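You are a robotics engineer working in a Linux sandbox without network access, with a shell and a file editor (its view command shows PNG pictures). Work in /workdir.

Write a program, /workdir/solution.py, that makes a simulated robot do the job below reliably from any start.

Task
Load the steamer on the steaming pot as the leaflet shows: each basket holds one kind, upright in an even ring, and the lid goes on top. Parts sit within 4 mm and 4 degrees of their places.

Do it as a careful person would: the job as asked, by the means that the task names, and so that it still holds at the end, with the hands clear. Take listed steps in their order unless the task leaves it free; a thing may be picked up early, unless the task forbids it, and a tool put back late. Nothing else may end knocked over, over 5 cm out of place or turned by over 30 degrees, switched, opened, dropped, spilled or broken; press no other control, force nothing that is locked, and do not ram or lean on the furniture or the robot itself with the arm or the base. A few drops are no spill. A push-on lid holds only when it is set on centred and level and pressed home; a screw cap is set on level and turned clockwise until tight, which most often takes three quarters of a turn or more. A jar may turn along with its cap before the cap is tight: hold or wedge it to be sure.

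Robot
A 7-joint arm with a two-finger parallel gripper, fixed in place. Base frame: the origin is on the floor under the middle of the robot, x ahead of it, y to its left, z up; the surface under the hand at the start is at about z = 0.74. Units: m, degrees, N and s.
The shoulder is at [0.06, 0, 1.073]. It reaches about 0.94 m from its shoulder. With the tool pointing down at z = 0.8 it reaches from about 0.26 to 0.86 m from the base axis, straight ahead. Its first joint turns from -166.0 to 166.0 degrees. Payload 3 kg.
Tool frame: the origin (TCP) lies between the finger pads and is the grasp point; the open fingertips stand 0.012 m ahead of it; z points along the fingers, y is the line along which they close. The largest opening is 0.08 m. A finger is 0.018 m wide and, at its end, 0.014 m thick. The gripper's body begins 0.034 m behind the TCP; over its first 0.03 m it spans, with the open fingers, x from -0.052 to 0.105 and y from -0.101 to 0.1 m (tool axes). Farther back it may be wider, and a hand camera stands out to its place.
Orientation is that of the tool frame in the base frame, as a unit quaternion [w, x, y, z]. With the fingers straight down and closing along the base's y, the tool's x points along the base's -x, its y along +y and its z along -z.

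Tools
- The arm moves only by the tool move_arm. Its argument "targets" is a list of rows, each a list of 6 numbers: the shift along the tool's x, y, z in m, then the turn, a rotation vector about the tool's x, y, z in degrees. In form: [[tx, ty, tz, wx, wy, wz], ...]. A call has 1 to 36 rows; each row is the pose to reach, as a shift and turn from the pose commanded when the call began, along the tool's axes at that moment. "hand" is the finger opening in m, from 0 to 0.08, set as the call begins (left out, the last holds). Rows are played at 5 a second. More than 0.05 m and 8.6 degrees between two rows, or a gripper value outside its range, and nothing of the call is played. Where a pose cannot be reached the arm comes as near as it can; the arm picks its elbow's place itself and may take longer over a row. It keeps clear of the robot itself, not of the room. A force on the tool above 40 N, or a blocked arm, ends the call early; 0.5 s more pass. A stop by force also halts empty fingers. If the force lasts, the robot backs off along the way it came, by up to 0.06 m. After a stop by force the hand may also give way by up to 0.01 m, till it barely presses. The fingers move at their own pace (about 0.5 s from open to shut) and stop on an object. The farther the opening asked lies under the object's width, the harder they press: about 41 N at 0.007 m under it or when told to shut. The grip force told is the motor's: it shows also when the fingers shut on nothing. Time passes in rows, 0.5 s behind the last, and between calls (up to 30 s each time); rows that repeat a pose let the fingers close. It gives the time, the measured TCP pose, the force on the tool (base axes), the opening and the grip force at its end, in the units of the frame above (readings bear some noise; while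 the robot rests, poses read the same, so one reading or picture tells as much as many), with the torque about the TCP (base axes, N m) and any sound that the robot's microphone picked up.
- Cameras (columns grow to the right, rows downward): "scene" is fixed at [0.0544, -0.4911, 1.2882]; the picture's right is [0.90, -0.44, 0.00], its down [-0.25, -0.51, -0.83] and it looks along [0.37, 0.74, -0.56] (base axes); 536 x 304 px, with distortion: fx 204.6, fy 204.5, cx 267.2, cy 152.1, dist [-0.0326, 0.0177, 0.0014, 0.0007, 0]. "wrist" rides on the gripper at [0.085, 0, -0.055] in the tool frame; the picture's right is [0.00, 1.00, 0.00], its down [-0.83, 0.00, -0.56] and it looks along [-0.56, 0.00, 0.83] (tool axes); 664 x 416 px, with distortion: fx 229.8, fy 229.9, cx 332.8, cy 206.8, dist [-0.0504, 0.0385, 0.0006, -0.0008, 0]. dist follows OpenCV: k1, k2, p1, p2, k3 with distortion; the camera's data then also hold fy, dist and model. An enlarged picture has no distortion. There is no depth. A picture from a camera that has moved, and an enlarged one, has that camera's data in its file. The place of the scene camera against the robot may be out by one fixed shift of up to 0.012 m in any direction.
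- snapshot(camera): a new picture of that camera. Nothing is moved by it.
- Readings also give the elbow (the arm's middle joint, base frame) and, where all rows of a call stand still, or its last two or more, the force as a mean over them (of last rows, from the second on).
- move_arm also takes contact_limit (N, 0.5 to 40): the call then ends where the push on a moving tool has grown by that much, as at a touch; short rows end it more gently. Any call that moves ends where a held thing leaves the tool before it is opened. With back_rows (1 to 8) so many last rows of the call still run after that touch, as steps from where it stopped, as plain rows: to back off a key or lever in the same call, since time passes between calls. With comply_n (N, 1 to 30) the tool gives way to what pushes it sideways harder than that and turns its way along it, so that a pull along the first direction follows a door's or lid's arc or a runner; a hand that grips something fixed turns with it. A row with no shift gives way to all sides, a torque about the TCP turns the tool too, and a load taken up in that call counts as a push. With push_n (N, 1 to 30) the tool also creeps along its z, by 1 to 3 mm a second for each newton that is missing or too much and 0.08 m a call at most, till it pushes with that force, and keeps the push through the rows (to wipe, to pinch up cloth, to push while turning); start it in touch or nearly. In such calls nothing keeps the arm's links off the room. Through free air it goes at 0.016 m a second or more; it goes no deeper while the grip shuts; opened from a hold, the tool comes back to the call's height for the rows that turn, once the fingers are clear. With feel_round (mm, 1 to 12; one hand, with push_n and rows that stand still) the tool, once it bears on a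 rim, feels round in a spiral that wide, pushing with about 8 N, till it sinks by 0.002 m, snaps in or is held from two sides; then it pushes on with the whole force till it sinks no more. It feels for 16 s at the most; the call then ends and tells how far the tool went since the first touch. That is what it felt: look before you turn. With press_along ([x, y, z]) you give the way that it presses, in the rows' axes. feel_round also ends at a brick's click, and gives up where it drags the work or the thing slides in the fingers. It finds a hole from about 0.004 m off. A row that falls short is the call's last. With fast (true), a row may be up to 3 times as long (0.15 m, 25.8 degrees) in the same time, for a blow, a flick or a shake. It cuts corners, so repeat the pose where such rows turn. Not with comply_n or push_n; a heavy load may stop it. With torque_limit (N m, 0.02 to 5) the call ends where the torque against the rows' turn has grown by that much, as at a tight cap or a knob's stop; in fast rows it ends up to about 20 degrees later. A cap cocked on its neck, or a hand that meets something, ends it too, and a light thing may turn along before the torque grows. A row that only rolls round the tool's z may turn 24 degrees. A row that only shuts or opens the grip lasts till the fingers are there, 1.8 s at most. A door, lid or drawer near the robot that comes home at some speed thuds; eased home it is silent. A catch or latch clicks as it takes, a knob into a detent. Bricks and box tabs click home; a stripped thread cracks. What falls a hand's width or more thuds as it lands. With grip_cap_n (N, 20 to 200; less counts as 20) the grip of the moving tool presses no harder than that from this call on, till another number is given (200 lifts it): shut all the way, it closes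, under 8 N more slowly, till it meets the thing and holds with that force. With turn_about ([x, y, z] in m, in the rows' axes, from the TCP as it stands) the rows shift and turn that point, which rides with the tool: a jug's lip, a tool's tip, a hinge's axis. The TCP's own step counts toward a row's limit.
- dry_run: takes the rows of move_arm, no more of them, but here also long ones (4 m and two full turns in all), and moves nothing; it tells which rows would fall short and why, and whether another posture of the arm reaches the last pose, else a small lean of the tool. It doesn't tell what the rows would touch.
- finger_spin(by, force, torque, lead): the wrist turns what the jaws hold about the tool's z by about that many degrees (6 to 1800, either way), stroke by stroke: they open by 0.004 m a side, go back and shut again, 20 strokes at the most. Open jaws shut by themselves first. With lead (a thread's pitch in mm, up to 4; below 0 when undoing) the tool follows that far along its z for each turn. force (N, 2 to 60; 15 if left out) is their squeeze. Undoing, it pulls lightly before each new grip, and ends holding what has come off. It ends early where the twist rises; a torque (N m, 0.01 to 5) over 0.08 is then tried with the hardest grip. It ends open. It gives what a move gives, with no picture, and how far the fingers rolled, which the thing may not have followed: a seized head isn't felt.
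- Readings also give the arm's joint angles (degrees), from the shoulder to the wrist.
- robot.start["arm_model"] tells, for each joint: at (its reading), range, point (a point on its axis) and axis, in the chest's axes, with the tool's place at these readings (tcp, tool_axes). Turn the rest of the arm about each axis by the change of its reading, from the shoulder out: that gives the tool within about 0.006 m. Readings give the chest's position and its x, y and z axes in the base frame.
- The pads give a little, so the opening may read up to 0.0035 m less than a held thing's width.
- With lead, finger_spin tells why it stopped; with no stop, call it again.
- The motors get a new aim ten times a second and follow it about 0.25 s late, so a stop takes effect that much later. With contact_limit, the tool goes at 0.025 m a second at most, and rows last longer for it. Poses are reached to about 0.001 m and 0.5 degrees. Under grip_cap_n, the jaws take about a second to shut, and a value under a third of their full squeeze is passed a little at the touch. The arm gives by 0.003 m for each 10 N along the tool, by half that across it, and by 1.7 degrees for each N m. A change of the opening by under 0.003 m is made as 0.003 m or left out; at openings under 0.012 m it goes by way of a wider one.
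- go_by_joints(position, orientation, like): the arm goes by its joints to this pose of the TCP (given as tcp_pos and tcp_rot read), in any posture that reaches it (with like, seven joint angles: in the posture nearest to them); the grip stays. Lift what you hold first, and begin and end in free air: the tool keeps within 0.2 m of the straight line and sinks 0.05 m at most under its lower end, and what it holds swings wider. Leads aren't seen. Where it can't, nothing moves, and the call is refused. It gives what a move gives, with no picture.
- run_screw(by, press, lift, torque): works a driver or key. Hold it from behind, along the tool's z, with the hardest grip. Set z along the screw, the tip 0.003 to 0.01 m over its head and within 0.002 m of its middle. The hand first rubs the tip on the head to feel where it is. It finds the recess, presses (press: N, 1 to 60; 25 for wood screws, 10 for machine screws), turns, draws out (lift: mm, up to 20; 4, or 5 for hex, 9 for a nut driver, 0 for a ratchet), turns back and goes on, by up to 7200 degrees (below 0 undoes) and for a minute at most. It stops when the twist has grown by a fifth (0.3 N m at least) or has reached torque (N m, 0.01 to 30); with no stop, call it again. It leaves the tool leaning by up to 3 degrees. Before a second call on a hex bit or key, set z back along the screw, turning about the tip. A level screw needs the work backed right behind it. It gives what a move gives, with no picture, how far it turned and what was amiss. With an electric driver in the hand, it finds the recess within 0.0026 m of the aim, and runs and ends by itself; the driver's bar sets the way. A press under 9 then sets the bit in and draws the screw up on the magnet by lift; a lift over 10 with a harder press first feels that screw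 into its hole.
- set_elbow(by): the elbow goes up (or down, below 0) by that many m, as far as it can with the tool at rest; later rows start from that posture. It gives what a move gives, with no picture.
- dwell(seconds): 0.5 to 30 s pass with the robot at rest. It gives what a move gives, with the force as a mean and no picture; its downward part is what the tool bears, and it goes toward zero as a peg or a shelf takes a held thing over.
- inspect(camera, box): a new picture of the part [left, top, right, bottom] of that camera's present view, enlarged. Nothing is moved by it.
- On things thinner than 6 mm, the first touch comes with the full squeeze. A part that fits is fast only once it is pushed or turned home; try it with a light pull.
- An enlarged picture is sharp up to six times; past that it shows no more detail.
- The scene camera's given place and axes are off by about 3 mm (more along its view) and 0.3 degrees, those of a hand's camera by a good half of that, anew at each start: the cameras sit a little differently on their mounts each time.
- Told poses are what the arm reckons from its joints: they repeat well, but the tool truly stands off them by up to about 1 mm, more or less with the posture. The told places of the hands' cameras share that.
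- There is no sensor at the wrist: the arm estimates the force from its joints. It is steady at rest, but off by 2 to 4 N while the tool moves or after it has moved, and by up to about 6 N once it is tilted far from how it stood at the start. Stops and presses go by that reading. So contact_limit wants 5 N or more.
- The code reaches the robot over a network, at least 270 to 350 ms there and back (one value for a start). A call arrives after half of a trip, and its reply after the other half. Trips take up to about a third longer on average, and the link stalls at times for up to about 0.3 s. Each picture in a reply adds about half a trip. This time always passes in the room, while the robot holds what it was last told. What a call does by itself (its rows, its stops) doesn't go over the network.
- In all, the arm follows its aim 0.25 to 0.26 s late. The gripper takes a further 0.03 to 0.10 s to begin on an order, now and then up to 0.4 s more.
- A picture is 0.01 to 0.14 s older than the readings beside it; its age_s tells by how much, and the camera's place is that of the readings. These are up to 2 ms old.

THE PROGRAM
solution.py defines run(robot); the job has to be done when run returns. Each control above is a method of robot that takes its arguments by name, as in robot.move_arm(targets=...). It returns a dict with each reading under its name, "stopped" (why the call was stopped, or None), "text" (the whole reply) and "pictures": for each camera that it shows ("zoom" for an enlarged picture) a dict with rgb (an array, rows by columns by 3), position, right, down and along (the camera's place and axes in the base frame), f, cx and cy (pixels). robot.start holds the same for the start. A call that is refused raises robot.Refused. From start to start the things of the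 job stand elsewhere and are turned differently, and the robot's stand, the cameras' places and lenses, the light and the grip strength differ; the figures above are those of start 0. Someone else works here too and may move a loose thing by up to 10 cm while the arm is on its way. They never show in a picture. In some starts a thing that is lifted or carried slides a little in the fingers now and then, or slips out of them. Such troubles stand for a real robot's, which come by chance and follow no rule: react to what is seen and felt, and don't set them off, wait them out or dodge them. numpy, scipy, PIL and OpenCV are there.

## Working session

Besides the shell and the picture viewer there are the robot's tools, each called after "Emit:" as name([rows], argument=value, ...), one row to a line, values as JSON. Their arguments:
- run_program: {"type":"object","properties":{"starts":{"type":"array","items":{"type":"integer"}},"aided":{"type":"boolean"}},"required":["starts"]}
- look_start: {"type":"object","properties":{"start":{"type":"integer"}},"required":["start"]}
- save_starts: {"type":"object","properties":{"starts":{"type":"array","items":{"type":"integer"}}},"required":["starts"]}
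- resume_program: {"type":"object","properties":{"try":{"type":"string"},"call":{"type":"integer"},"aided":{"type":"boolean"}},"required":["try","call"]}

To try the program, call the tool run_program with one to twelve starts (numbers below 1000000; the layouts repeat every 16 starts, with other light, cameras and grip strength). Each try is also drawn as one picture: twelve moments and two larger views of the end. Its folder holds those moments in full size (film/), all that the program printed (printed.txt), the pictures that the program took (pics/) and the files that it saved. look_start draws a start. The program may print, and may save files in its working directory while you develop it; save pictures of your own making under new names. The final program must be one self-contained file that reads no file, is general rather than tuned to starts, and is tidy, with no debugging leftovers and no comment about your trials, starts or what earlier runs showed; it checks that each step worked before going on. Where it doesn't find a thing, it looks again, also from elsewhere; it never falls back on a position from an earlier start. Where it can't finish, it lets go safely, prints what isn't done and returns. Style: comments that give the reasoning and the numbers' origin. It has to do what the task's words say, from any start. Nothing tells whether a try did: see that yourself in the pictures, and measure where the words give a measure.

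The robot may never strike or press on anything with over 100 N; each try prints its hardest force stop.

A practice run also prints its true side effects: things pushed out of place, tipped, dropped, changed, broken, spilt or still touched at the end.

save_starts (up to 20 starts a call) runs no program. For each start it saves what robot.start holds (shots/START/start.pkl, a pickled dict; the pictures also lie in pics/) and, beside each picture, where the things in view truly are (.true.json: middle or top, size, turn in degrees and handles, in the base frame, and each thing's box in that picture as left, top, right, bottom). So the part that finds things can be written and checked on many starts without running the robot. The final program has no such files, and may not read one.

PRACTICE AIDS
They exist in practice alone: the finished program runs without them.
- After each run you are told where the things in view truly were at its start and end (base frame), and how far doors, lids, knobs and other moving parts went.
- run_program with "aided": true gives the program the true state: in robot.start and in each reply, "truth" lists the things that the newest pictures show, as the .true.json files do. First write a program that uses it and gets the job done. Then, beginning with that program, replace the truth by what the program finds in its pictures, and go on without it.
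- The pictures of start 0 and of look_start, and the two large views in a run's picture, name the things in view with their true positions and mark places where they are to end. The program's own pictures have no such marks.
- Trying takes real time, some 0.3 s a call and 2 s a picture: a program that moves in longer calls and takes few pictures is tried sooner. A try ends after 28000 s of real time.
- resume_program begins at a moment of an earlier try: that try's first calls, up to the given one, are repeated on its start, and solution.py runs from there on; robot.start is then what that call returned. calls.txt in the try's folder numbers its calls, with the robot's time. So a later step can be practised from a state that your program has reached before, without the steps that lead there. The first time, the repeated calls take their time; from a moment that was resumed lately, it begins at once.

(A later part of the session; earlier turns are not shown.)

View /workdir/work/a.png

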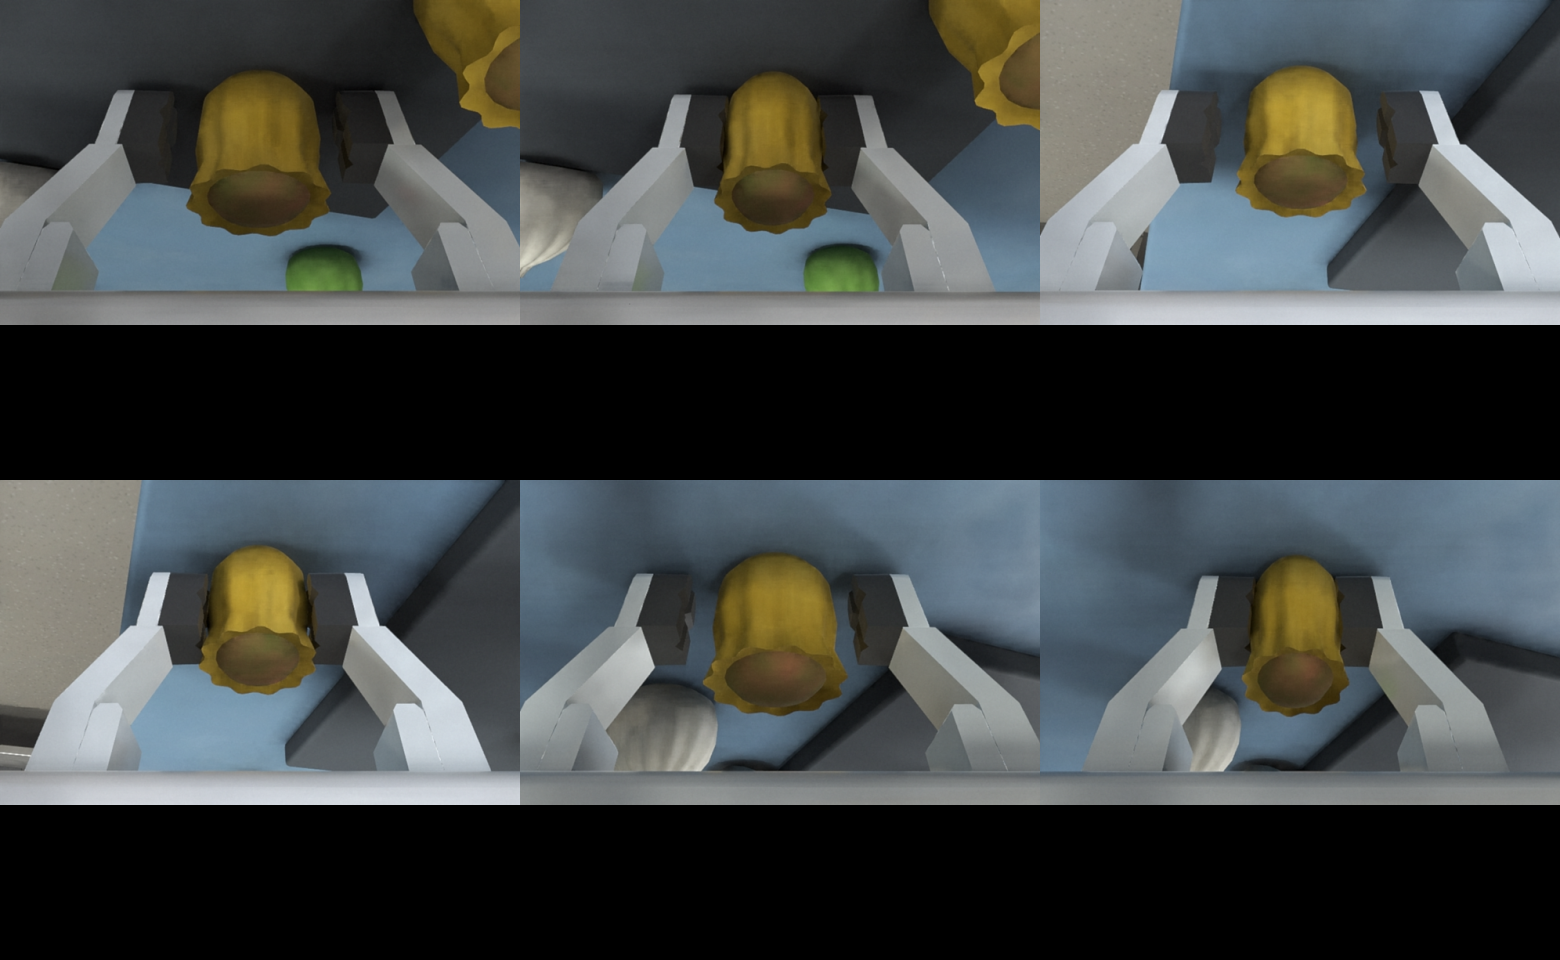

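```bash
cd /workdir && grep -l grip_cap work/*.py; grep -l grip_cap runs/*/solution.py | tr '\n' ' '; for f in $(grep -l grip_cap work/x*.py); do echo "### $f"; cat $f; done; for d in $(grep -l grip_cap runs/*/solution.py | xargs -n1 dirname); do echo "## $d"; head -c 1500 $d/printed.txt; done
```

```text
work/sol_025.py
work/x1.py
work/x2.py
work/x3.py
work/x4.py
work/x5.py
work/x6.py
runs/014_start4/solution.py runs/015_start4/solution.py runs/016_start4/solution.py runs/017_start2/solution.py runs/017_start4/solution.py runs/018_start0/solution.py runs/018_start5/solution.py runs/018_start6/solution.py runs/018_start9/solution.py runs/019_start1/solution.py runs/019_start2/solution.py runs/019_start6/solution.py runs/019_start9/solution.py runs/020_start2/solution.py runs/020_start3/solution.py runs/021_start7/solution.py runs/021_start8/solution.py runs/022_start10/solution.py runs/022_start11/solution.py runs/023_start10/solution.py runs/023_start8/solution.py runs/024_start39/solution.py runs/024_start43/solution.py runs/024_start44/solution.py runs/024_start45/solution.py runs/024_start46/solution.py runs/024_start47/solution.py runs/025_start48/solution.py runs/025_start49/solution.py runs/025_start50/solution.py runs/025_start51/solution.py runs/025_start52/solution.py runs/025_start53/solution.py runs/025_start54/solution.py runs/025_start55/solution.py runs/025_start56/solution.py runs/025_start57/solution.py runs/025_start58/solution.py runs/025_start59/solution.py runs/026_start51/solution.py runs/026_start53/solution.py runs/027_start47/solution.py runs/027_start51/solution.py runs/027_start53/solution.py runs/027_start57/solution.py runs/028_start47/solution.py runs/028_start51/solution.py runs/028_start53/solution.py runs/029_start47/solution.py runs/029_start51/solution.py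 runs/029_start53/solution.py runs/030_start51/solution.py runs/031_start47/solution.py runs/031_start51/solution.py runs/032_start47/solution.py runs/032_start49/solution.py runs/032_start53/solution.py ### work/x1.py


STRAT={'A':(20,[17,0]),'B':(20,[6,0]),'C':(20,[6,3,0]),'D':(200,[6,0]),'E':(200,[6,3,0])}
def run(robot):
    out=open('log.txt','w',buffering=1)
    job=Job(robot); job.survey(); arm=job.arm; n=0
    def rd(r): return '%.1f/%.1f%s'%(r['finger_gap']*1e3,r['grip_force'],'!' if r.get('stopped') else '')
    for kind in (YELLOW,WHITE,GREEN):
        for piece in job.candidates(kind,dict(LAYERS)[kind]):
            try:
                job.measure(piece)
                plan=piece.tilt<3 and job.plan_grip(piece,[0.0])
                if not plan: continue
                arm.hand(plan[1]); job.travel(backed(plan[0],APPROACH)); job.confirm(piece); job.move(plan[0],step=0.01,contact_limit=10)
                name='ABCDE'[n%5]; n+=1; cap,steps=STRAT[name]
                print('#',name,kind.name,(piece.foot*1e3).round(),file=out)
                for k in range(16):
                    L=[]
                    for d in steps:
                        r=robot.move_arm(targets=[[0.0]*6],hand=float(kind.grip+d*MM),grip_cap_n=cap); L.append(rd(r))
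                    r=robot.dwell(seconds=0.5); L.append(rd(r))
                    print(name,kind.name[0],kind.grip*1e3,' '.join(L),file=out)
                arm.hand(plan[1]); job.move(backed(arm.pose,APPROACH),step=0.015)
            except Setback as why: print('skip',why,file=out)
### work/x2.py


STRAT={'A':(20,3),'B':(200,3),'C':(200,9)}
def run(robot):
    out=open('log.txt','w',buffering=1)
    job=Job(robot); job.survey(); arm=job.arm; n=0
    def rd(r): return '%.1f/%.1f%s'%(r['finger_gap']*1e3,r['grip_force'],'!' if r.get('stopped') else '')
    for kind in (YELLOW,WHITE,GREEN):
        for piece in job.candidates(kind,dict(LAYERS)[kind]):
            try:
                job.measure(piece)
                plan=piece.tilt<3 and job.plan_grip(piece,[0.0])
                if not plan: continue
                arm.hand(plan[1]); job.travel(backed(plan[0],APPROACH)); job.confirm(piece); job.move(plan[0],step=0.01,contact_limit=10)
                name='ABC'[n%3]; n+=1; cap,stroke=STRAT[name]
                print('#',name,kind.name,(piece.foot*1e3).round(),file=out)
                for aim in np.arange(2*kind.radius+1*MM,2*kind.radius-6*MM,-0.6*MM):
                    L=[]; F=[]
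                    for k in range(4):
                        robot.move_arm(targets=[[0.0]*6],hand=float(aim+stroke*MM+(0.6*MM if 0 else 0)),grip_cap_n=200)
                        r=robot.move_arm(targets=[[0.0]*6],hand=float(aim),grip_cap_n=cap); L.append(rd(r))
                        r=robot.dwell(seconds=0.5); L[-1]+='>'+rd(r); F.append(r['grip_force'])
                    print(name,kind.name[0],'%.1f'%(aim*1e3),' '.join(L),file=out)
                    if np.median(F)>2.0: break
                arm.hand(plan[1]); job.move(backed(arm.pose,APPROACH),step=0.015)
            except Setback as why: print('skip',why,file=out)
### work/x3.py


def run(robot):
    out=open('log.txt','w',buffering=1)
    job=Job(robot); job.survey(); arm=job.arm; n=0
    def rd(): r=arm.reading; return '%.1f/%.1f%s'%(r['finger_gap']*1e3,r['grip_force'],'!' if r.get('stopped') else '')
    def hand(o): arm.note(robot.move_arm(targets=[[0.0]*6],hand=float(o),grip_cap_n=200))
    def truth(piece):
        T=robot.snapshot(camera='wrist').get('truth') or []
        T=[x for x in T if piece.kind.name.split()[0] in x['name']]
        if not T: return None
        x=min(T,key=lambda x:np.linalg.norm(arm.pose[:3]-x['centre']))
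        return ((np.array(x['centre'])-arm.pose[:3])@axes_of(arm.pose)*1e3).round(1),x['tilt']
    for kind in (YELLOW,GREEN,WHITE):
        for piece in job.candidates(kind,dict(LAYERS)[kind])[:4 if kind is YELLOW else 3]:
            try:
                job.measure(piece)
                plan=piece.tilt<3 and job.plan_grip(piece,[0.0])
                if not plan: continue
                delta=(2.0,3.0,4.0)[n%3]; n+=1
                print('#',kind.name,(piece.foot*1e3).round(),'delta',delta,file=out)
                yaw=plan[0][3]
                for off in (0,0,1,-2,0):
                    hand(0.06); hand(2*kind.radius-delta*MM); a=rd()
                    grip=backed(make_pose(piece.grip_point,yaw),5*MM); grip=shifted(grip,axes_of(grip)[:,1]*off*MM)
                    job.travel(backed(grip,APPROACH)); job.confirm(piece); t0=truth(piece)
                    arm.follow([backed(grip,0.03)],step=0.012); f0=np.array(arm.reading['force'])
                    why=arm.follow([grip],step=0.005,contact_limit=10); b=rd(); f1=np.array(arm.reading['force'])
                    arm.settle(); c=rd(); t1=truth(piece)
                    arm.follow([backed(grip,0.03)],step=0.012); d=rd(); arm.settle(); e=rd(); t2=truth(piece)
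                    arm.follow([backed(grip,0.001)],step=0.006); hand(2*kind.radius+8*MM)
                    arm.follow([backed(grip,APPROACH)],step=0.015)
                    print('off',off,a,'|',b,c,'dFz %.1f'%(f1-f0)[2],why or '','|',d,e,'before y %.1f'%t0[0][1],'down',t1,'up',t2,file=out)
                    job.measure(piece)
                    if piece.tilt>3: print('tilted',piece.tilt,file=out); break
            except Setback as why: print('skip',why,file=out); hand(0.06); job.rise()
### work/x4.py


def run(robot):
    out=open('log.txt','w',buffering=1)
    job=Job(robot); job.survey(); arm=job.arm; n=0
    def rd(): r=arm.reading; return '%.1f/%.1f%s'%(r['finger_gap']*1e3,r['grip_force'],'!' if r.get('stopped') else '')
    def hand(o): arm.note(robot.move_arm(targets=[[0.0]*6],hand=float(o),grip_cap_n=200))
    def truth(piece):
        T=robot.snapshot(camera='wrist').get('truth') or []
        T=[x for x in T if piece.kind.name.split()[0] in x['name']]
        if not T: return None
        x=min(T,key=lambda x:np.linalg.norm(arm.pose[:3]-x['centre']))
        return ((np.array(x['centre'])-arm.pose[:3])@axes_of(arm.pose)*1e3).round(1).tolist(),x['tilt']
    for kind in (YELLOW,GREEN):
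        for piece in job.candidates(kind,dict(LAYERS)[kind])[:5 if kind is YELLOW else 2]:
            try:
                job.measure(piece)
                plan=piece.tilt<3 and job.plan_grip(piece,[0.0])
                if not plan: continue
                force,by=((2,-6),(3,-60),(2,-120))[n%3]; n+=1
                print('#',kind.name,(piece.foot*1e3).round(),'force',force,'by',by,file=out)
                for k in range(2):
                    plan=job.plan_grip(piece,[0.0])
                    hand(2*kind.radius+6*MM); grip=plan[0]
                    job.travel(backed(grip,APPROACH)); job.confirm(piece); arm.follow([grip],step=0.01,contact_limit=10)
                    t=arm.reading['time']
                    try: r=robot.finger_spin(by=by,force=force,lead=-0.2)
                    except robot.Refused as e: print('refused',e,file=out); break
                    arm.note(r); print('  ',repr(r['text'][-330:]) if k==0 else '',file=out)
                    L=[rd(),'%.1fs'%(r['time']-t),(arm.pose-grip)[2:4].round(4)]
                    for i in range(4): arm.settle(); L.append(rd())
                    p=arm.pose; arm.follow([backed(p,0.03)],step=0.012); L+=['|',rd()]; arm.settle(); L+=[rd(),truth(piece)]
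                    arm.follow([backed(grip,0.001)],step=0.006); hand(2*kind.radius+8*MM)
                    arm.follow([backed(grip,APPROACH)],step=0.015)
                    print(*L,file=out)
                    job.measure(piece)
                    if piece.tilt>3: print('tilted',piece.tilt,file=out); break
            except Setback as why: print('skip',why,file=out); hand(0.06); job.rise()
### work/x5.py


def run(robot):
    out=open('log.txt','w',buffering=1)
    job=Job(robot); job.survey(); arm=job.arm; n=0
    def rd(): r=arm.reading; return '%.1f/%.1f%s'%(r['finger_gap']*1e3,r['grip_force'],'!' if r.get('stopped') else '')
    def hand(o): arm.note(robot.move_arm(targets=[[0.0]*6],hand=float(o),grip_cap_n=200))
    def truth(piece):
        T=robot.snapshot(camera='wrist').get('truth') or []
        T=[x for x in T if piece.kind.name.split()[0] in x['name']]
        if not T: return None
        x=min(T,key=lambda x:np.linalg.norm(arm.pose[:3]-x['centre']))
        return ((np.array(x['centre'])-arm.pose[:3])@axes_of(arm.pose)*1e3).round(1).tolist(),x['tilt']
    for kind in (WHITE,YELLOW,GREEN):
        for piece in job.candidates(kind,dict(LAYERS)[kind])[:5 if kind is YELLOW else 3]:
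            try:
                job.measure(piece)
                plan=piece.tilt<3 and job.plan_grip(piece,[0.0])
                if not plan: continue
                W=2*kind.radius; n+=1
                print('#',kind.name,(piece.foot*1e3).round(),file=out)
                hand(W+14*MM); grip=backed(make_pose(piece.grip_point,plan[0][3]),5*MM)
                job.travel(backed(grip,APPROACH)); job.confirm(piece); arm.follow([grip],step=0.01,contact_limit=10)
                if n<=2:
                    L=[]
                    for k in range(16):
                        hand(W+14*MM); arm.follow([shifted(grip,axes_of(grip)[:,1]*(-1)**k*3*MM)])
                        hand(W+1.5*MM); L.append(rd())
                    print('one pad',*L,file=out); hand(W+14*MM); arm.follow([grip])
                for rep in range(3):
                    L=[]
                    for d in (3,2,1,0,-1,-2,-3,-4):
                        hand(W+(d+4)*MM); hand(W+d*MM); F=[arm.reading['grip_force']]; g=[arm.opening]
                        for i in range(3 if d<=0 else 0): arm.settle(); F.append(arm.reading['grip_force']); g.append(arm.opening)
                        if d<=0: L.append('%d:%s/%s'%(d,','.join('%.1f'%(x*1e3) for x in dict.fromkeys(g)),','.join('%.1f'%f for f in F)))
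                        if d<=0 and np.mean(F[1:])>0.3: break
                    t0=truth(piece); up=backed(grip,APPROACH)
                    arm.follow([up],step=0.015); L+=['|',rd()]; t1=truth(piece)
                    far=within_reach(shifted(up,[0,0,0.12]))+[0,0,0,60 if grip[3]-azimuth(grip)<50 else -60,0,0]
                    arm.follow([far,up]); L+=[rd()]; robot.dwell(seconds=10); t2=truth(piece)
                    arm.follow([backed(grip,0.001)],step=0.01); hand(W+8*MM)
                    print(*L,t0,t1,t2,file=out)
                    if not t2 or abs(t2[0][2])>12 and abs(t1[0][2])<12: break
                    arm.follow([grip])
                hand(W+14*MM); arm.follow([backed(grip,APPROACH)],step=0.015)
            except Setback as why: print('skip',why,file=out); hand(0.06); job.rise()
### work/x6.py


def run(robot):
    out=open('log.txt','w',buffering=1)
    job=Job(robot); job.survey(); arm=job.arm; n=0; rng=np.random.default_rng(int(arm.pose[0]*1e5))
    def rd(): r=arm.reading; return '%.1f/%.1f'%(r['finger_gap']*1e3,r['grip_force'])
    def hand(o): arm.note(robot.move_arm(targets=[[0.0]*6],hand=float(o),grip_cap_n=200))
    def go(*p,**k):
        why=arm.follow(p,**k)
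        if why: print('STOP',why[:80],arm.pose.round(3),arm.reading['joint angles'],file=out)
    def truth(near):
        T=robot.snapshot(camera='wrist').get('truth') or []
        T=[x for x in T if 'yellow' in x['name'] and apart(x['centre'],near)<.025]
        return T[0] if T else None
    kind=YELLOW
    for piece in job.candidates(kind,5):
        try:
            job.measure(piece)
            plan=piece.tilt<3 and job.plan_grip(piece,[0.0])
            if not plan: continue
            print('#',(piece.foot*1e3).round(),file=out)
            hand(.045); job.travel(backed(plan[0],APPROACH)); foot=piece.foot.copy()
            for aim in (30.2,29.6,29.0):
                for h in rng.permutation([14,17,20,23,26,30]):
                    T=truth(foot)
                    if not T or T['tilt']>4: raise Setback('lost %s'%T)
                    foot[:2]=np.array(T['centre'][:2]); z0=T['centre'][2]
                    grip=make_pose(foot+h*MM*UP,plan[0][3]); up=backed(grip,.04)
                    go(up); go(grip,step=.01,contact_limit=10)
                    hand(aim*MM); F=[arm.reading['grip_force']]
                    for i in range(3): arm.settle(); F.append(arm.reading['grip_force'])
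                    a='%.1f/%.2f max %.1f'%(arm.opening*1e3,np.mean(F[1:]),max(F))
                    go(up,step=.015); T=truth(foot); s1=(z0+.04-T['centre'][2])*1e3 if T else 99
                    go(backed(grip,.11),up); T=truth(foot); s2=(z0+.04-T['centre'][2])*1e3 if T else 99
                    print(aim,h,a,'slide %.0f %.0f'%(s1,s2),rd(),'tilt',T and T['tilt'],'yaw %.0f'%wrap(T['yaw']-grip[3],90) if T else '',T and T['size'],file=out)
                    if s2<25: go(backed(grip,(max(s2,0)+1)*MM),step=.01,contact_limit=10)
                    hand(.045); go(up,step=.015)
        except Setback as why: print('skip',why,file=out); hand(0.06); job.rise()
## runs/014_start4
## runs/015_start4
## runs/016_start4
## runs/017_start2
At the ring of 4 white buns: a white bun will not stand up; looking again.
At the ring of 5 yellow dumplings: the arm stopped: stopped in row 5: the arm was blocked (forearm on something outside); the commanded pose is now the measured one; looking again.
At the ring of 5 yellow dumplings: the arm stopped: stopped in row 6: the arm was blocked (forearm on something outside); the commanded pose is now the measured one; looking again.
< truncated lines 229-264 >
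...=lambda piece: apart(piece.foot, free)), free)
    ~~~~~~~~~~^^^^^^^^^^^^^^^^^^^^^^^^^^^^^^^^^^^^^^^^^^^^^^^^^^^^^^^^^^^^^
  File "solution.py", line 1677, in bring
    raise Setback(f"a {piece.kind.name} will not stand up")
          ~~~~~~~^^^^^^^^^^^^^^^^^^^^^^^^^^^^^^^^^^^^^^^^^^
  File "solution.py", line 1860, in g
    r=f(*a,**k); after(r,*a,**k); return r
                 ~~~~~^^^^^^^^^^
  File "solution.py", line 1882, in _sb
    if _state['sb']>4: raise RuntimeError('too many setbacks')
                       ^^^^^^^^^^^^^^^^^^^^^^^^^^^^^^^^^^^^^^^
RuntimeError: too many setbacks

real 1240
## runs/018_start9
At making room round the pot: the yellow dumpling is not where it was; looking again.
At the ring of 4 green dumplings: a green dumpling will not stand up; looking again.
At the ring of 4 green dumplings: the green dumpling does not show in the hand; looking again.
At the ring of 4 green dumplings: the green dumpling is not where it was; looking again.
pening)
    ~~~~~~~~^^^^^^^^^
  File "solution.py", line 452, in hand
    self.note(self.robot.move_arm(targets=[[0.0] * 6], hand=float(min(opening, 0.08)),
              ~~~~~~~~~~~~~~~~~~~^^^^^^^^^^^^^^^^^^^^^^^^^^^^^^^^^^^^^^^^^^^^^^^^^^^^^
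                                  grip_cap_n=20 if opening > 0 else 200))
                                  ^^^^^^^^^^^^^^^^^^^^^^^^^^^^^^^^^^^^^^
  File "solution.py", line 1889, in g
    if _state.get('calls',0)>900: raise RuntimeError('too many calls')
                                  ^^^^^^^^^^^^^^^^^^^^^^^^^^^^^^^^^^^^
RuntimeError: too many calls

real 1357
## runs/019_start1
At the ring of 4 green dumplings: there is no clear way for the hand; looking again.
At the ring of 5 yellow dumplings: the yellow dumpling is not where it was; looking again.
At the ring of 5 yellow dumplings: the yellow dumpling slipped out of the fingers; looking again.
At the ring of 5 yellow dumplings: a yellow dumpling is missing; looking again.
At the ring of 5 yellow dumplings: the yellow dumpling does not show in the hand; looking again.
At the ring of 5 yellow dumplings: the yellow dumpling slipped out of the fingers; looking again.
The steamer is loaded.
real 1222
## runs/019_start2
At basket 1: the basket will not sit true; looking again.
At basket 1: the basket will not sit true; looking again.
At basket 1: the basket will not sit true; looking again.
At basket 1: the basket will not sit true; looking again.
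At basket 1: the basket will not sit true; looking again.
At basket 1: the basket will not sit true; looking again.
4, in run
    steps[0][1]()
    ~~~~~~~~~~~^^
  File "solution.py", line 1922, in g
    r=f(*a,**k); after(r,*a,**k); return r
  File "solution.py", line 1861, in add_to_stack
    raise Setback(f"the {kind.name} will not sit true")
          ~~~~~~~^^^^^^^^^^^^^^^^^^^^^^^^^^^^^^^^^^^^^^
  File "solution.py", line 1922, in g
    r=f(*a,**k); after(r,*a,**k); return r
                 ~~~~~^^^^^^^^^^
  File "solution.py", line 1945, in _sb
    if _state['sb']>6: raise RuntimeError('too many setbacks')
                       ^^^^^^^^^^^^^^^^^^^^^^^^^^^^^^^^^^^^^^^
RuntimeError: too many setbacks

real 1260
## runs/019_start6
At basket 1: the basket is not where it was; looking again.
At the ring of 5 yellow dumplings: the yellow dumpling does not show in the hand; looking again.
At the ring of 5 yellow dumplings: the yellow dumpling slipped out of the fingers; looking again.
At the lid: the lid slipped out of the fingers; looking again.
The steamer is loaded.
real 1092
## runs/019_start9
At the ring of 4 green dumplings: the green dumpling slipped out of the fingers; looking again.
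The steamer is loaded.
real 918
## runs/020_start2
At basket 2: the basket is not where it was; looking again.
The steamer is loaded.
real 967
## runs/020_start3
At the ring of 5 yellow dumplings: the yellow dumpling does not show in the hand; looking again.
At the ring of 5 yellow dumplings: the yellow dumpling slipped out of the fingers; looking again.
The steamer is loaded.
real 1089
## runs/021_start7
At basket 1: the yellow dumpling slipped out of the fingers; looking again.
At basket 1: the pot is not where it was; looking again.
At the ring of 4 white buns: staged drop of white bun; looking again.
At the ring of 4 white buns: staged drop of white bun; looking again.
At the ring of 4 white buns: the basket is not where it was; looking again.
At the ring of 4 white buns: the white bun cannot be seen from close by; looking again.
At the ring of 4 white buns: the white bun cannot be seen from close by; looking again.
At the ring of 4 white buns: the white bun cannot be seen from close by; looking again.
At the ring of 4 white buns: the white bun is not where it was; looking again.
At the ring of 4 white buns: the white bun cannot be seen from close by; looking again.
At the ring of 4 white buns: the white bun cannot be seen from close by; looking again.
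At the ring of 4 white buns: the white bun cannot be seen from close by; looking again.
At the ring of 4 white buns: the white bun cannot be seen from close by; looking again.
At the ring of 4 white buns: the white bun cannot be seen from close by; looking again.
At the ring of 4 white buns: the white bun cannot be seen from close by; looking again.
At the ring of 4 white buns: the white bun cannot be seen from close by; looking again.
Not done: the ring of 4 white buns, basket 2, the ring of 4 green dumplings, basket 3, the ring of 5 yellow dumplings, the lid.
real 1584
## runs/021_start8
At basket 1: the pot is not where it was; looking again.
At the ring of 4 white buns: staged drop of white bun; looking again.
At the ring of 4 white buns: staged drop of white bun; looking again.
At the ring of 4 white buns: the basket is not where it was; looking again.
At the ring of 4 white buns: the white bun cannot be seen from close by; looking again.
At the ring of 4 white buns: the white bun is not where it was; looking again.
At the ring of 4 white buns: the white bun cannot be seen from close by; looking again.
At the ring of 4 white buns: the white bun cannot be seen from close by; looking again.
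At the ring of 4 white buns: the white bun is not where it was; looking again.
At the ring of 4 white buns: the white bun cannot be seen from close by; looking again.
At the ring of 4 white buns: the white bun cannot be seen from close by; looking again.
At the ring of 4 white buns: the white bun cannot be seen from close by; looking again.
At the ring of 4 white buns: the white bun cannot be seen from close by; looking again.
At the ring of 4 white buns: the white bun cannot be seen from close by; looking again.
At the ring of 4 white buns: the white bun is not where it was; looking again.
At the ring of 4 white buns: the white bun cannot be seen from close by; looking again.
Not done: the ring of 4 white buns, basket 2, the ring of 4 green dumplings, basket 3, the ring of 5 yellow dumplings, the lid.
real 1323
## runs/022_start10
At the ring of 4 white buns: staged drop of white bun; looking again.
At basket 2: staged drop of basket; looking again.
At the ring of 4 green dumplings: staged drop of green dumpling; looking again.
At the ring of 4 green dumplings: no green dumpling is to be had; looking again.
At the ring of 4 green dumplings: no green dumpling is to be had; looking again.
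At the ring of 4 green dumplings: no green dumpling is to be had; looking again.
At the ring of 4 green dumplings: no green dumpling is to be had; looking again.
At the ring of 4 green dumplings: no green dumpling is to be had; looking again.
At the ring of 4 green dumplings: no green dumpling is to be had; looking again.
At the ring of 4 green dumplings: no green dumpling is to be had; looking again.
At the ring of 4 green dumplings: no green dumpling is to be had; looking again.
At the ring of 4 green dumplings: no green dumpling is to be had; looking again.
At the ring of 4 green dumplings: no green dumpling is to be had; looking again.
At the ring of 4 green dumplings: no green dumpling is to be had; looking again.
At the ring of 4 green dumplings: no green dumpling is to be had; looking again.
At the ring of 4 green dumplings: no green dumpling is to be had; looking again.
Not done: the ring of 4 green dumplings, basket 3, the ring of 5 yellow dumplings, the lid.
real 1938
## runs/022_start11
At the ring of 4 white buns: staged drop of white bun; looking again.
At basket 2: staged drop of basket; looking again.
At the ring of 4 green dumplings: staged drop of green dumpling; looking again.
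At the ring of 4 green dumplings: no green dumpling is to be had; looking again.
At the ring of 4 green dumplings: no green dumpling is to be had; looking again.
At the ring of 4 green dumplings: no green dumpling is to be had; looking again.
At the ring of 4 green dumplings: no green dumpling is to be had; looking again.
At the ring of 4 green dumplings: no green dumpling is to be had; looking again.
At the ring of 4 green dumplings: no green dumpling is to be had; looking again.
At the ring of 4 green dumplings: no green dumpling is to be had; looking again.
At the ring of 4 green dumplings: no green dumpling is to be had; looking again.
At the ring of 4 green dumplings: no green dumpling is to be had; looking again.
At the ring of 4 green dumplings: no green dumpling is to be had; looking again.
At the ring of 4 green dumplings: no green dumpling is to be had; looking again.
At the ring of 4 green dumplings: no green dumpling is to be had; looking again.
At the ring of 4 green dumplings: no green dumpling is to be had; looking again.
Not done: the ring of 4 green dumplings, basket 3, the ring of 5 yellow dumplings, the lid.
real 2054
## runs/023_start10
At the ring of 4 green dumplings: no green dumpling is to be had; looking again.
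The steamer is loaded.
real 888
## runs/023_start8
At the ring of 4 green dumplings: the green dumpling slipped out of the fingers; looking again.
At the ring of 5 yellow dumplings: the yellow dumpling slipped out of the fingers; looking again.
At the ring of 5 yellow dumplings: the yellow dumpling does not show in the hand; looking again.
At the ring of 5 yellow dumplings: the yellow dumpling slipped out of the fingers; looking again.
The steamer is loaded.
real 1144
## runs/024_start39
At basket 1: the green dumpling is not where it was; looking again.
The steamer is loaded.
real 890
## runs/024_start43
At the ring of 4 green dumplings: the green dumpling is not where it was; looking again.
The steamer is loaded.
real 856
## runs/024_start44
The steamer is loaded.
real 965
## runs/024_start45
At basket 2: the basket is not where it was; looking again.
At the ring of 5 yellow dumplings: the yellow dumpling slipped out of the fingers; looking again.
At the ring of 5 yellow dumplings: the yellow dumpling slipped out of the fingers; looking again.
The steamer is loaded.
real 923
## runs/024_start46
At basket 2: the yellow dumpling is not where it was; looking again.
The steamer is loaded.
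real 934
## runs/024_start47
At the ring of 4 white buns: the white bun slipped out of the fingers; looking again.
The steamer is loaded.
real 887
## runs/025_start48
At basket 1: the yellow dumpling slipped out of the fingers; looking again.
At the ring of 4 white buns: no white bun is to be had; looking again.
The steamer is loaded.
real 1217
## runs/025_start49
At basket 1: the white bun is not where it was; looking again.
At the ring of 4 green dumplings: the green dumpling slipped out of the fingers; looking again.
At the ring of 5 yellow dumplings: the yellow dumpling slipped out of the fingers; looking again.
The steamer is loaded.
real 1184
## runs/025_start50
The steamer is loaded.
real 983
## runs/025_start51
At the ring of 4 white buns: the white bun slipped out of the fingers; looking again.
At the ring of 4 green dumplings: the green dumpling is not where it was; looking again.
The steamer is loaded.
real 1358
## runs/025_start52
At the ring of 4 green dumplings: the green dumpling is not where it was; looking again.
The steamer is loaded.
real 1132
## runs/025_start53
At basket 1: the green dumpling is not where it was; looking again.
At the ring of 4 white buns: the white bun slipped out of the fingers; looking again.
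The steamer is loaded.
real 1373
## runs/025_start54
The steamer is loaded.
real 1001
## runs/025_start55
At the ring of 4 white buns: the white bun does not show in the hand; looking again.
At the ring of 4 white buns: the white bun slipped out of the fingers; looking again.
At the ring of 4 white buns: the white bun slipped out of the fingers; looking again.
The steamer is loaded.
real 1396
## runs/025_start56
At the ring of 4 white buns: the white bun is not where it was; looking again.
At the ring of 4 green dumplings: the green dumpling slipped out of the fingers; looking again.
The steamer is loaded.
real 1164
## runs/025_start57
At basket 1: the yellow dumpling is not where it was; looking again.
At basket 1: the basket slipped out of the fingers; looking again.
At the ring of 5 yellow dumplings: the yellow dumpling slipped out of the fingers; looking again.
The steamer is loaded.
real 1409
## runs/025_start58
At the ring of 5 yellow dumplings: no yellow dumpling is to be had; looking again.
The steamer is loaded.
real 1177
## runs/025_start59
At the ring of 5 yellow dumplings: no yellow dumpling is to be had; looking again.
At the ring of 5 yellow dumplings: the arm stopped: it fell short; looking again.
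At the ring of 5 yellow dumplings: the arm stopped: it fell short; looking again.
At the ring of 5 yellow dumplings: the arm stopped: it fell short; looking again.
At the ring of 5 yellow dumplings: the arm stopped: it fell short; looking again.
At the ring of 5 yellow dumplings: the arm stopped: it fell short; looking again.
At the ring of 5 yellow dumplings: the arm stopped: it fell short; looking again.
At the ring of 5 yellow dumplings: the arm stopped: it fell short; looking again.
, SURVEY_HEIGHT], pose[3])], 0.05, 45)))
        ^^^^^^^^^^^^^^^^^^^^^^^^^^^^^^^^^^^^^^^^^^^^^^^^^^^^^^^^^^^^^^^^^^^
  File "solution.py", line 1454, in move
    raise Setback(f"the arm stopped: {why}")
          ~~~~~~~^^^^^^^^^^^^^^^^^^^^^^^^^^^
  File "solution.py", line 2097, in g
    r=f(*a,**k); after(r,*a,**k); return r
                 ~~~~~^^^^^^^^^^
  File "solution.py", line 2120, in _sb
    if _state['sb']>_state.get('maxsb',8): raise RuntimeError('too many setbacks')
                                           ^^^^^^^^^^^^^^^^^^^^^^^^^^^^^^^^^^^^^^^
RuntimeError: too many setbacks

real 1091
## runs/026_start51
## runs/026_start53
## runs/027_start47
## runs/027_start51
## runs/027_start53
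## runs/027_start57
## runs/028_start47
## runs/028_start51
## runs/028_start53
## runs/029_start47
## runs/029_start51
## runs/029_start53
## runs/030_start51
## runs/031_start47
## runs/031_start51
## runs/032_start47
## runs/032_start49
## runs/032_start53
```

```bash
cd /workdir && cat runs/03[12]_start*/log.txt | grep slide | python3 -c "
import sys,re
R=[]
for l in sys.stdin:
    m=re.match(r'([\d.]+) (\d+) ([\d.]+)/([\d.]+) max ([\d.]+) slide (-?\d+) (-?\d+) ([\d.]+)/([\d.]+)',l)
    if m: R.append([float(x) for x in m.groups()])
R.sort(key=lambda r:r[3])
print(len(R))
print(' '.join('%.2f/h%d:%d,%d'%(r[3],r[1],r[5],r[6]) for r in R if r[3]<1.0))
"; head -30 runs/030_start51/log.txt | cut -c1-330
```

```text
180
0.00/h20:40,40 0.00/h30:40,40 0.00/h17:40,40 0.00/h26:40,40 0.00/h14:40,40 0.00/h26:40,40 0.03/h26:40,40 0.03/h14:40,40 0.03/h23:40,40 0.03/h30:40,40 0.03/h30:40,40 0.03/h23:40,40 0.03/h14:40,40 0.03/h20:40,40 0.03/h14:40,40 0.03/h26:40,40 0.03/h23:40,40 0.03/h23:40,40 0.03/h17:40,40 0.07/h23:40,40 0.07/h20:40,40 0.07/h30:40,40 0.07/h14:40,40 0.07/h20:40,40 0.07/h30:40,40 0.07/h26:40,40 0.07/h23:40,40 0.07/h17:40,40 0.07/h14:40,40 0.07/h20:40,40 0.07/h23:40,40 0.07/h17:40,40 0.10/h23:40,40 0.10/h14:40,40 0.10/h17:40,40 0.10/h20:40,40 0.10/h14:40,40 0.10/h17:40,40 0.10/h20:40,40 0.10/h26:40,40 0.10/h26:40,40 0.10/h17:40,40 0.10/h17:40,40 0.10/h30:40,40 0.10/h30:40,40 0.10/h30:40,40 0.10/h26:40,40 0.10/h14:40,40 0.10/h30:40,40 0.13/h30:40,40 0.13/h23:40,40 0.13/h26:40,40 0.13/h23:40,40 0.13/h14:40,40 0.13/h30:40,40 0.13/h26:40,40 0.13/h20:40,40 0.13/h17:40,40 0.13/h14:40,40 0.17/h30:40,40 0.17/h30:40,40 0.20/h30:40,40 0.20/h14:40,40 0.20/h26:40,40 0.20/h20:4,4 0.23/h26:40,40 0.23/h20:40,40 0.23/h14:40,40 0.27/h17:40,40 0.27/h26:0,0 0.27/h14:40,40 0.27/h26:40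,40 0.27/h20:40,40 0.27/h26:40,40 0.27/h17:40,40 0.27/h14:40,40 0.30/h23:12,11 0.30/h26:40,40 0.30/h26:40,40 0.33/h17:40,40 0.33/h23:40,40 0.33/h20:40,40 0.33/h14:40,40 0.33/h30:40,40 0.33/h17:-1,7 0.33/h30:-1,-1 0.37/h14:-1,-1 0.37/h17:40,40 0.37/h17:40,40 0.37/h23:40,40 0.37/h23:40,40 0.40/h17:40,40 0.40/h14:0,40 0.40/h23:40,40 0.40/h23:0,1 0.40/h23:40,40 0.40/h17:6,7 0.43/h30:40,40 0.43/h17:13,40 0.43/h17:9,10 0.43/h17:0,7 0.43/h23:40,40 0.43/h17:40,40 0.47/h14:-1,-1 0.47/h14:40,40 0.47/h20:40,40 0.47/h20:40,40 0.47/h23:1,0 0.47/h30:40,40 0.50/h20:40,40 0.53/h26:-2,-1 0.57/h30:0,0 0.57/h14:0,-1 0.57/h20:5,5 0.60/h20:0,0 0.60/h23:1,1 0.60/h14:11,10 0.63/h20:1,4 0.67/h17:0,1 0.70/h20:4,4 0.70/h26:0,0 0.73/h17:2,5 0.73/h17:0,1 0.73/h14:-1,5 0.73/h20:0,3 0.77/h23:0,0 0.80/h23:0,1 0.80/h23:1,0 0.83/h20:0,40 0.83/h14:28,40 0.83/h17:4,4 0.83/h30:0,0 0.83/h17:1,6 0.83/h30:-1,-1 0.90/h20:-1,-1 0.90/h14:11,11 0.90/h20:-1,3 0.90/h20:3,4 0.90/h30:0,0 0.97/h14:0,0
# yellow dumpling [687. 323. 750.] force 2 by -6
   '2]\nmean force: [0.63, 0.96, 0.22]\nwrist_torque: [-0.11, 0.23, -0.19]\nfinger_gap: 0.0286\ngrip_force: 0.0\njoint angles: [19.1, 52.3, 9.8, 86.0, -11.6, 42.5, -32.3]\nelbow: [0.3389, 0.1111, 1.202]\nchest position: [0.0001, -0.0001, 1.0729]\nchest axes: [[1.0, 0.0, 0.0], [0.0, 1.0, 0.0], [0.0, 0.0, 1.0]]\nfingers rolled: -6
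28.6/0.0 4.9s [0.    5.914] 28.6/0.0 28.6/0.1 28.6/0.0 28.6/0.1 | 28.6/0.0 28.6/0.1 ([0.1, -0.2, 32.4], 0)
skip the yellow dumpling is not where it was
# yellow dumpling [703. 260. 750.] force 3 by -60
   ']\nmean force: [0.66, 0.18, -0.81]\nwrist_torque: [0.05, 0.17, -0.07]\nfinger_gap: 0.0309\ngrip_force: 0.0\njoint angles: [6.1, 51.9, 18.5, 89.4, -21.8, 42.1, -81.0]\nelbow: [0.3518, 0.0579, 1.206]\nchest position: [0.0001, -0.0001, 1.0729]\nchest axes: [[1.0, 0.0, 0.0], [0.0, 1.0, 0.0], [0.0, 0.0, 1.0]]\nfingers rolled: -60
30.9/0.0 6.5s [7.00000e-04 5.99722e+01] 30.9/0.1 30.9/0.0 30.9/0.1 30.9/0.1 | 30.9/0.0 30.9/0.0 ([0.0, -0.2, 32.2], 0)
skip the yellow dumpling is not where it was
# yellow dumpling [701. 439. 740.] force 2 by -120
   ', -0.32]\nfinger_gap: 0.0178\ngrip_force: 16.9\njoint angles: [20.1, 71.8, 26.6, 54.3, -29.7, 59.5, -132.8]\nelbow: [0.3511, 0.1461, 1.1011]\nchest position: [0.0001, -0.0001, 1.0729]\nchest axes: [[1.0, 0.0, 0.0], [0.0, 1.0, 0.0], [0.0, 0.0, 1.0]]\nfingers rolled: -120.0\nstrokes: 2\nstopped: it has come off its thread and 
17.8/16.9! 8.4s [4.300000e-03 1.199904e+02] 10.9/37.5 10.9/37.9 10.9/37.8 10.9/37.7 | 10.9/37.4 10.9/37.7 ([-9.3, 116.3, 26.6], 0)
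skip the yellow dumpling is not where it was
# yellow dumpling [470. 122. 740.] force 2 by -6
   '6]\nmean force: [0.92, 1.64, 0.66]\nwrist_torque: [-0.17, 0.09, -0.17]\nfinger_gap: 0.0313\ngrip_force: 0.1\njoint angles: [17.5, 23.2, -0.4, 148.0, 3.4, 8.9, -51.9]\nelbow: [0.2509, 0.0599, 1.3309]\nchest position: [0.0001, -0.0001, 1.0729]\nchest axes: [[1.0, 0.0, 0.0], [0.0, 1.0, 0.0], [0.0, 0.0, 1.0]]\nfingers rolled: -6
31.3/0.1 5.4s [-1.0000e-04  5.9607e+00] 31.3/0.0 31.3/0.1 31.3/0.1 31.3/0.1 | 31.3/0.1 31.3/0.0 ([-0.6, -0.2, 32.0], 0)
tilted 88.45703229271318
# yellow dumpling [631.  28. 740.] force 3 by -60
   'mean force: [-0.29, -0.19, 0.16]\nwrist_torque: [0.18, 0.23, -0.02]\nfinger_gap: 0.0294\ngrip_force: 0.0\njoint angles: [-7.7, 36.4, 9.4, 119.6, -13.5, 25.0, -109.7]\nelbow: [0.3118, -0.02, 1.279]\nchest position: [0.0001, -0.0001, 1.0729]\nchest axes: [[1.0, 0.0, 0.0], [0.0, 1.0, 0.0], [0.0, 0.0, 1.0]]\nfingers rolled: -60.
29.4/0.0 6.4s [1.10000e-03 5.97376e+01] 29.4/0.1 29.4/0.0 29.4/0.2 29.4/0.1 | 29.4/0.1 29.4/0.0 ([-0.0, -0.6, 33.2], 0)
skip the yellow dumpling is not where it was
# green dumpling [433. 273. 749.] force 2 by -120
   ', -0.24]\nfinger_gap: 0.021\ngrip_force: 17.1\njoint angles: [-2.5, 29.1, 31.2, 139.6, -45.5, 20.7, -109.0]\nelbow: [0.2768, 0.0328, 1.3152]\nchest position: [0.0001, -0.0001, 1.0729]\nchest axes: [[1.0, 0.0, 0.0], [0.0, 1.0, 0.0], [0.0, 0.0, 1.0]]\nfingers rolled: -120.0\nstrokes: 2\nstopped: it has come off its thread and 
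21.0/17.1! 8.5s [4.100000e-03 1.199089e+02] 13.0/28.7 12.8/27.2 12.8/26.8 12.8/26.9 | 12.8/27.5 12.8/27.3 ([-1.1, -0.5, 0.5], 0)
skip the green dumpling is not where it was
# green dumpling [503. 346. 749.] force 2 by -6
   ']\nmean force: [-0.61, -0.3, -0.42]\nwrist_torque: [0.03, 0.0, -0.03]\nfinger_gap: 0.0334\ngrip_force: 0.0\njoint angles: [14.9, 36.4, 20.9, 121.2, -27.9, 26.8, -72.1]\nelbow: [0.2941, 0.093, 1.281]\nchest position: [0.0001, -0.0001, 1.0729]\nchest axes: [[1.0, 0.0, 0.0], [0.0, 1.0, 0.0], [0.0, 0.0, 1.0]]\nfingers rolled: -6
33.4/0.0 5.6s [3.0000e-04 6.3242e+00] 33.4/0.0 33.4/0.1 33.4/0.0 33.4/0.1 | 33.4/0.0 33.4/0.0 ([0.5, -0.6, 31.1], 0)
skip the green dumpling is not where it was
```

```bash
cd /workdir && grep -h " took" runs/036_start*/dev.txt 2>/dev/null | grep -E "gap (2[4-9]|3[01])\." | sed -E 's/.*gap ([0-9.]+) F ([0-9.]+) Fs (.*) mid.*/\3/' | awk '{n[NF]++; if(NF>=4)print} END{for(k in n)print k,n[k]}'; head -5 runs/048_start95/calls.txt | cut -c1-200
```

```text
1 1.5 s move_arm
2 3.0 s move_arm
3 5.7 s go_by_joints
4 6.1 s snapshot
5 8.9 s go_by_joints
```

```bash
cd /workdir && grep -E "^[ABC] " runs/026_start51/log.txt | awk '{k=$1 $2; if(c[k]++<9) print}' | head -45 | cut -c1-90; echo; grep -E "^A y" runs/027_start53/log.txt | head -12 | cut -c1-120
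```

```text
A y 28.0 44.9/0.2 27.8/2.1! 27.8/1.7
A y 28.0 44.7/0.1 27.4/1.6! 27.6/2.1
A y 28.0 44.5/0.1 27.6/2.6! 27.6/2.7
A y 28.0 44.5/0.1 27.9/3.2 27.8/2.0
A y 28.0 44.7/0.1 27.9/2.3 27.6/2.0
A y 28.0 44.5/0.0 27.6/2.2! 27.4/2.0
A y 28.0 44.5/0.2 27.4/1.8! 28.3/0.4
A y 28.0 45.4/0.0 29.5/0.1 29.5/0.1
A y 28.0 44.5/0.0 24.4/15.9 28.1/0.7
A y 28.0 45.1/0.1 28.2/1.3 28.1/1.0
A y 28.0 45.0/0.1 29.5/0.1 29.5/0.1
A y 28.0 44.5/0.0 29.1/0.1 29.1/0.0
```

```bash
cd /workdir && cat > solution.py <<'EOF'
import numpy as np
def run(robot):
    out=open('log.txt','w',buffering=1); rng=np.random.default_rng(2); st={'g':robot.start['finger_gap']*1e3,'t':0}
    def hand(o,tag,rows=1,**k):
        r=robot.move_arm(targets=[[0.0]*6]*rows,hand=float(o)/1e3,**k); g=r['finger_gap']*1e3
        print(tag,'%.2f %.2f %.2f %.1f'%(st['g'],o,g,r['time']-st['t']),file=out); st.update(g=g,t=r['time'])
    for i in range(25):
        a=30+rng.uniform(-1,1); hand(a+rng.uniform(3.5,6),'nopen'); hand(a,'nclose')
    for i in range(40):
        a=30+rng.uniform(-1,1); hand(a+rng.uniform(3.5,9),'nopen',grip_cap_n=200); hand(a,'cclose',grip_cap_n=20)
    for i in range(20):
        a=30+rng.uniform(-1,1); hand(a+rng.uniform(3.5,9),'copen',grip_cap_n=20); hand(a,'cclose2',grip_cap_n=20)
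    for i in range(20):
        a=30+rng.uniform(-1,1); hand(a+rng.uniform(3.5,9),'nopen',grip_cap_n=200); hand(a,'c60',grip_cap_n=35)
    for i in range(20):
        hand(st['g']+rng.uniform(-3,3),'small',grip_cap_n=200)
    for i in range(20):
        hand(st['g']+rng.uniform(-3,2),'csmall',grip_cap_n=20)
        if st['g']<20: hand(35,'nopen',grip_cap_n=200)
    for i in range(8):
        hand(80,'full',grip_cap_n=200); hand(30+rng.uniform(-1,1),'fromfull')
EOF
```

```text
(no output)
```

Emit:
run_program(starts=[53,55], aided=true)

```text
start 53: the program ran to its end; ended at 322 s after 267 calls; force stops 0; side effects: none; picture: runs/053_start53/film.png
truly, at the start (base frame, m): steaming pot middle [0.351, 0.384, 0.77], turned -48.0 degrees; bamboo basket middle [0.246, 0.588, 0.768], turned -46.0 degrees; white bun middle [0.693, 0.331, 0.756], turned 91.0 degrees; white bun middle [0.656, 0.175, 0.766], turned 163.0 degrees; white bun middle [0.606, 0.226, 0.766], turned 119.0 degrees; white bun middle [0.268, 0.218, 0.756], turned -159.0 degrees; bamboo basket middle [0.133, 0.809, 0.768], turned 26.0 degrees; round green dumpling middle [0.364, 0.206, 0.764], turned -64.0 degrees; round green dumpling middle [0.193, 0.32, 0.754], turned 27.0 degrees; round green dumpling middle [0.472, 0.097, 0.764], turned 18.0 degrees; round green dumpling middle [0.482, 0.264, 0.764], turned -140.0 degrees; bamboo basket middle [0.127, 0.445, 0.768], turned 41.0 degrees; open yellow dumpling middle [0.592, 0.319, 0.765], turned -173.0 degrees; open yellow dumpling middle [0.758, 0.17, 0.755], turned 115.0 degrees; open yellow dumpling middle [0.473, 0.376, 0.755], turned -130.0 degrees; open yellow dumpling middle [0.411, 0.038, 0.755], turned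 -158.0 degrees
truly, at the end (base frame, m): steaming pot middle [0.351, 0.384, 0.77], turned -48.0 degrees; bamboo basket middle [0.246, 0.588, 0.768], turned -46.0 degrees; white bun middle [0.693, 0.331, 0.756], turned 91.0 degrees; white bun middle [0.656, 0.175, 0.766], turned 163.0 degrees; white bun middle [0.606, 0.226, 0.766], turned 119.0 degrees; white bun middle [0.268, 0.218, 0.756], turned -159.0 degrees; bamboo basket middle [0.133, 0.809, 0.768], turned 26.0 degrees; round green dumpling middle [0.364, 0.206, 0.764], turned -64.0 degrees; round green dumpling middle [0.193, 0.32, 0.754], turned 27.0 degrees; round green dumpling middle [0.472, 0.097, 0.764], turned 18.0 degrees; round green dumpling middle [0.482, 0.264, 0.764], turned -140.0 degrees; bamboo basket middle [0.127, 0.445, 0.768], turned 41.0 degrees; open yellow dumpling middle [0.592, 0.319, 0.765], turned -173.0 degrees; open yellow dumpling middle [0.758, 0.17, 0.755], turned 115.0 degrees; open yellow dumpling middle [0.473, 0.376, 0.755], turned -130.0 degrees; open yellow dumpling middle [0.411, 0.038, 0.755], turned -158.0 degrees

start 55: the program ran to its end; ended at 336 s after 267 calls; force stops 0; side effects: none; picture: runs/053_start55/film.png
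truly, at the start (base frame, m): steaming pot middle [0.515, 0.393, 0.77], turned -54.0 degrees; bamboo basket middle [0.417, 0.58, 0.768], turned -48.0 degrees; white bun middle [0.814, 0.34, 0.756], turned 154.0 degrees; white bun middle [0.684, 0.064, 0.766], turned -133.0 degrees; white bun middle [0.382, 0.245, 0.756], turned -47.0 degrees; white bun middle [0.839, 0.158, 0.762], turned 5.0 degrees; bamboo basket middle [0.324, 0.782, 0.768], turned 118.0 degrees; round green dumpling middle [0.605, 0.197, 0.764], turned -136.0 degrees; round green dumpling middle [0.658, 0.342, 0.764], turned -161.0 degrees; round green dumpling middle [0.708, -0.023, 0.754], turned -14.0 degrees; round green dumpling middle [0.32, 0.286, 0.754], turned 16.0 degrees; bamboo basket middle [0.261, 0.442, 0.768], turned 33.0 degrees; open yellow dumpling middle [0.44, 0.218, 0.755], turned -135.0 degrees; open yellow dumpling middle [0.532, 0.216, 0.765], turned 67.0 degrees; open yellow dumpling middle [0.605, 0.27, 0.765], turned 71.0 degrees; open yellow dumpling middle [0.717, 0.212, 0.765], turned -21.0 degrees
truly, at the end (base frame, m): steaming pot middle [0.515, 0.393, 0.77], turned -54.0 degrees; bamboo basket middle [0.417, 0.58, 0.768], turned -48.0 degrees; white bun middle [0.814, 0.34, 0.756], turned 154.0 degrees; white bun middle [0.684, 0.064, 0.766], turned -133.0 degrees; white bun middle [0.382, 0.245, 0.756], turned -47.0 degrees; white bun middle [0.839, 0.158, 0.762], turned 5.0 degrees; bamboo basket middle [0.324, 0.782, 0.768], turned 118.0 degrees; round green dumpling middle [0.605, 0.197, 0.764], turned -136.0 degrees; round green dumpling middle [0.658, 0.342, 0.764], turned -161.0 degrees; round green dumpling middle [0.708, -0.023, 0.754], turned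 -14.0 degrees; round green dumpling middle [0.32, 0.286, 0.754], turned 16.0 degrees; bamboo basket middle [0.261, 0.442, 0.768], turned 33.0 degrees; open yellow dumpling middle [0.44, 0.218, 0.755], turned -135.0 degrees; open yellow dumpling middle [0.532, 0.216, 0.765], turned 67.0 degrees; open yellow dumpling middle [0.605, 0.27, 0.765], turned 71.0 degrees; open yellow dumpling middle [0.717, 0.212, 0.765], turned -21.0 degrees
```

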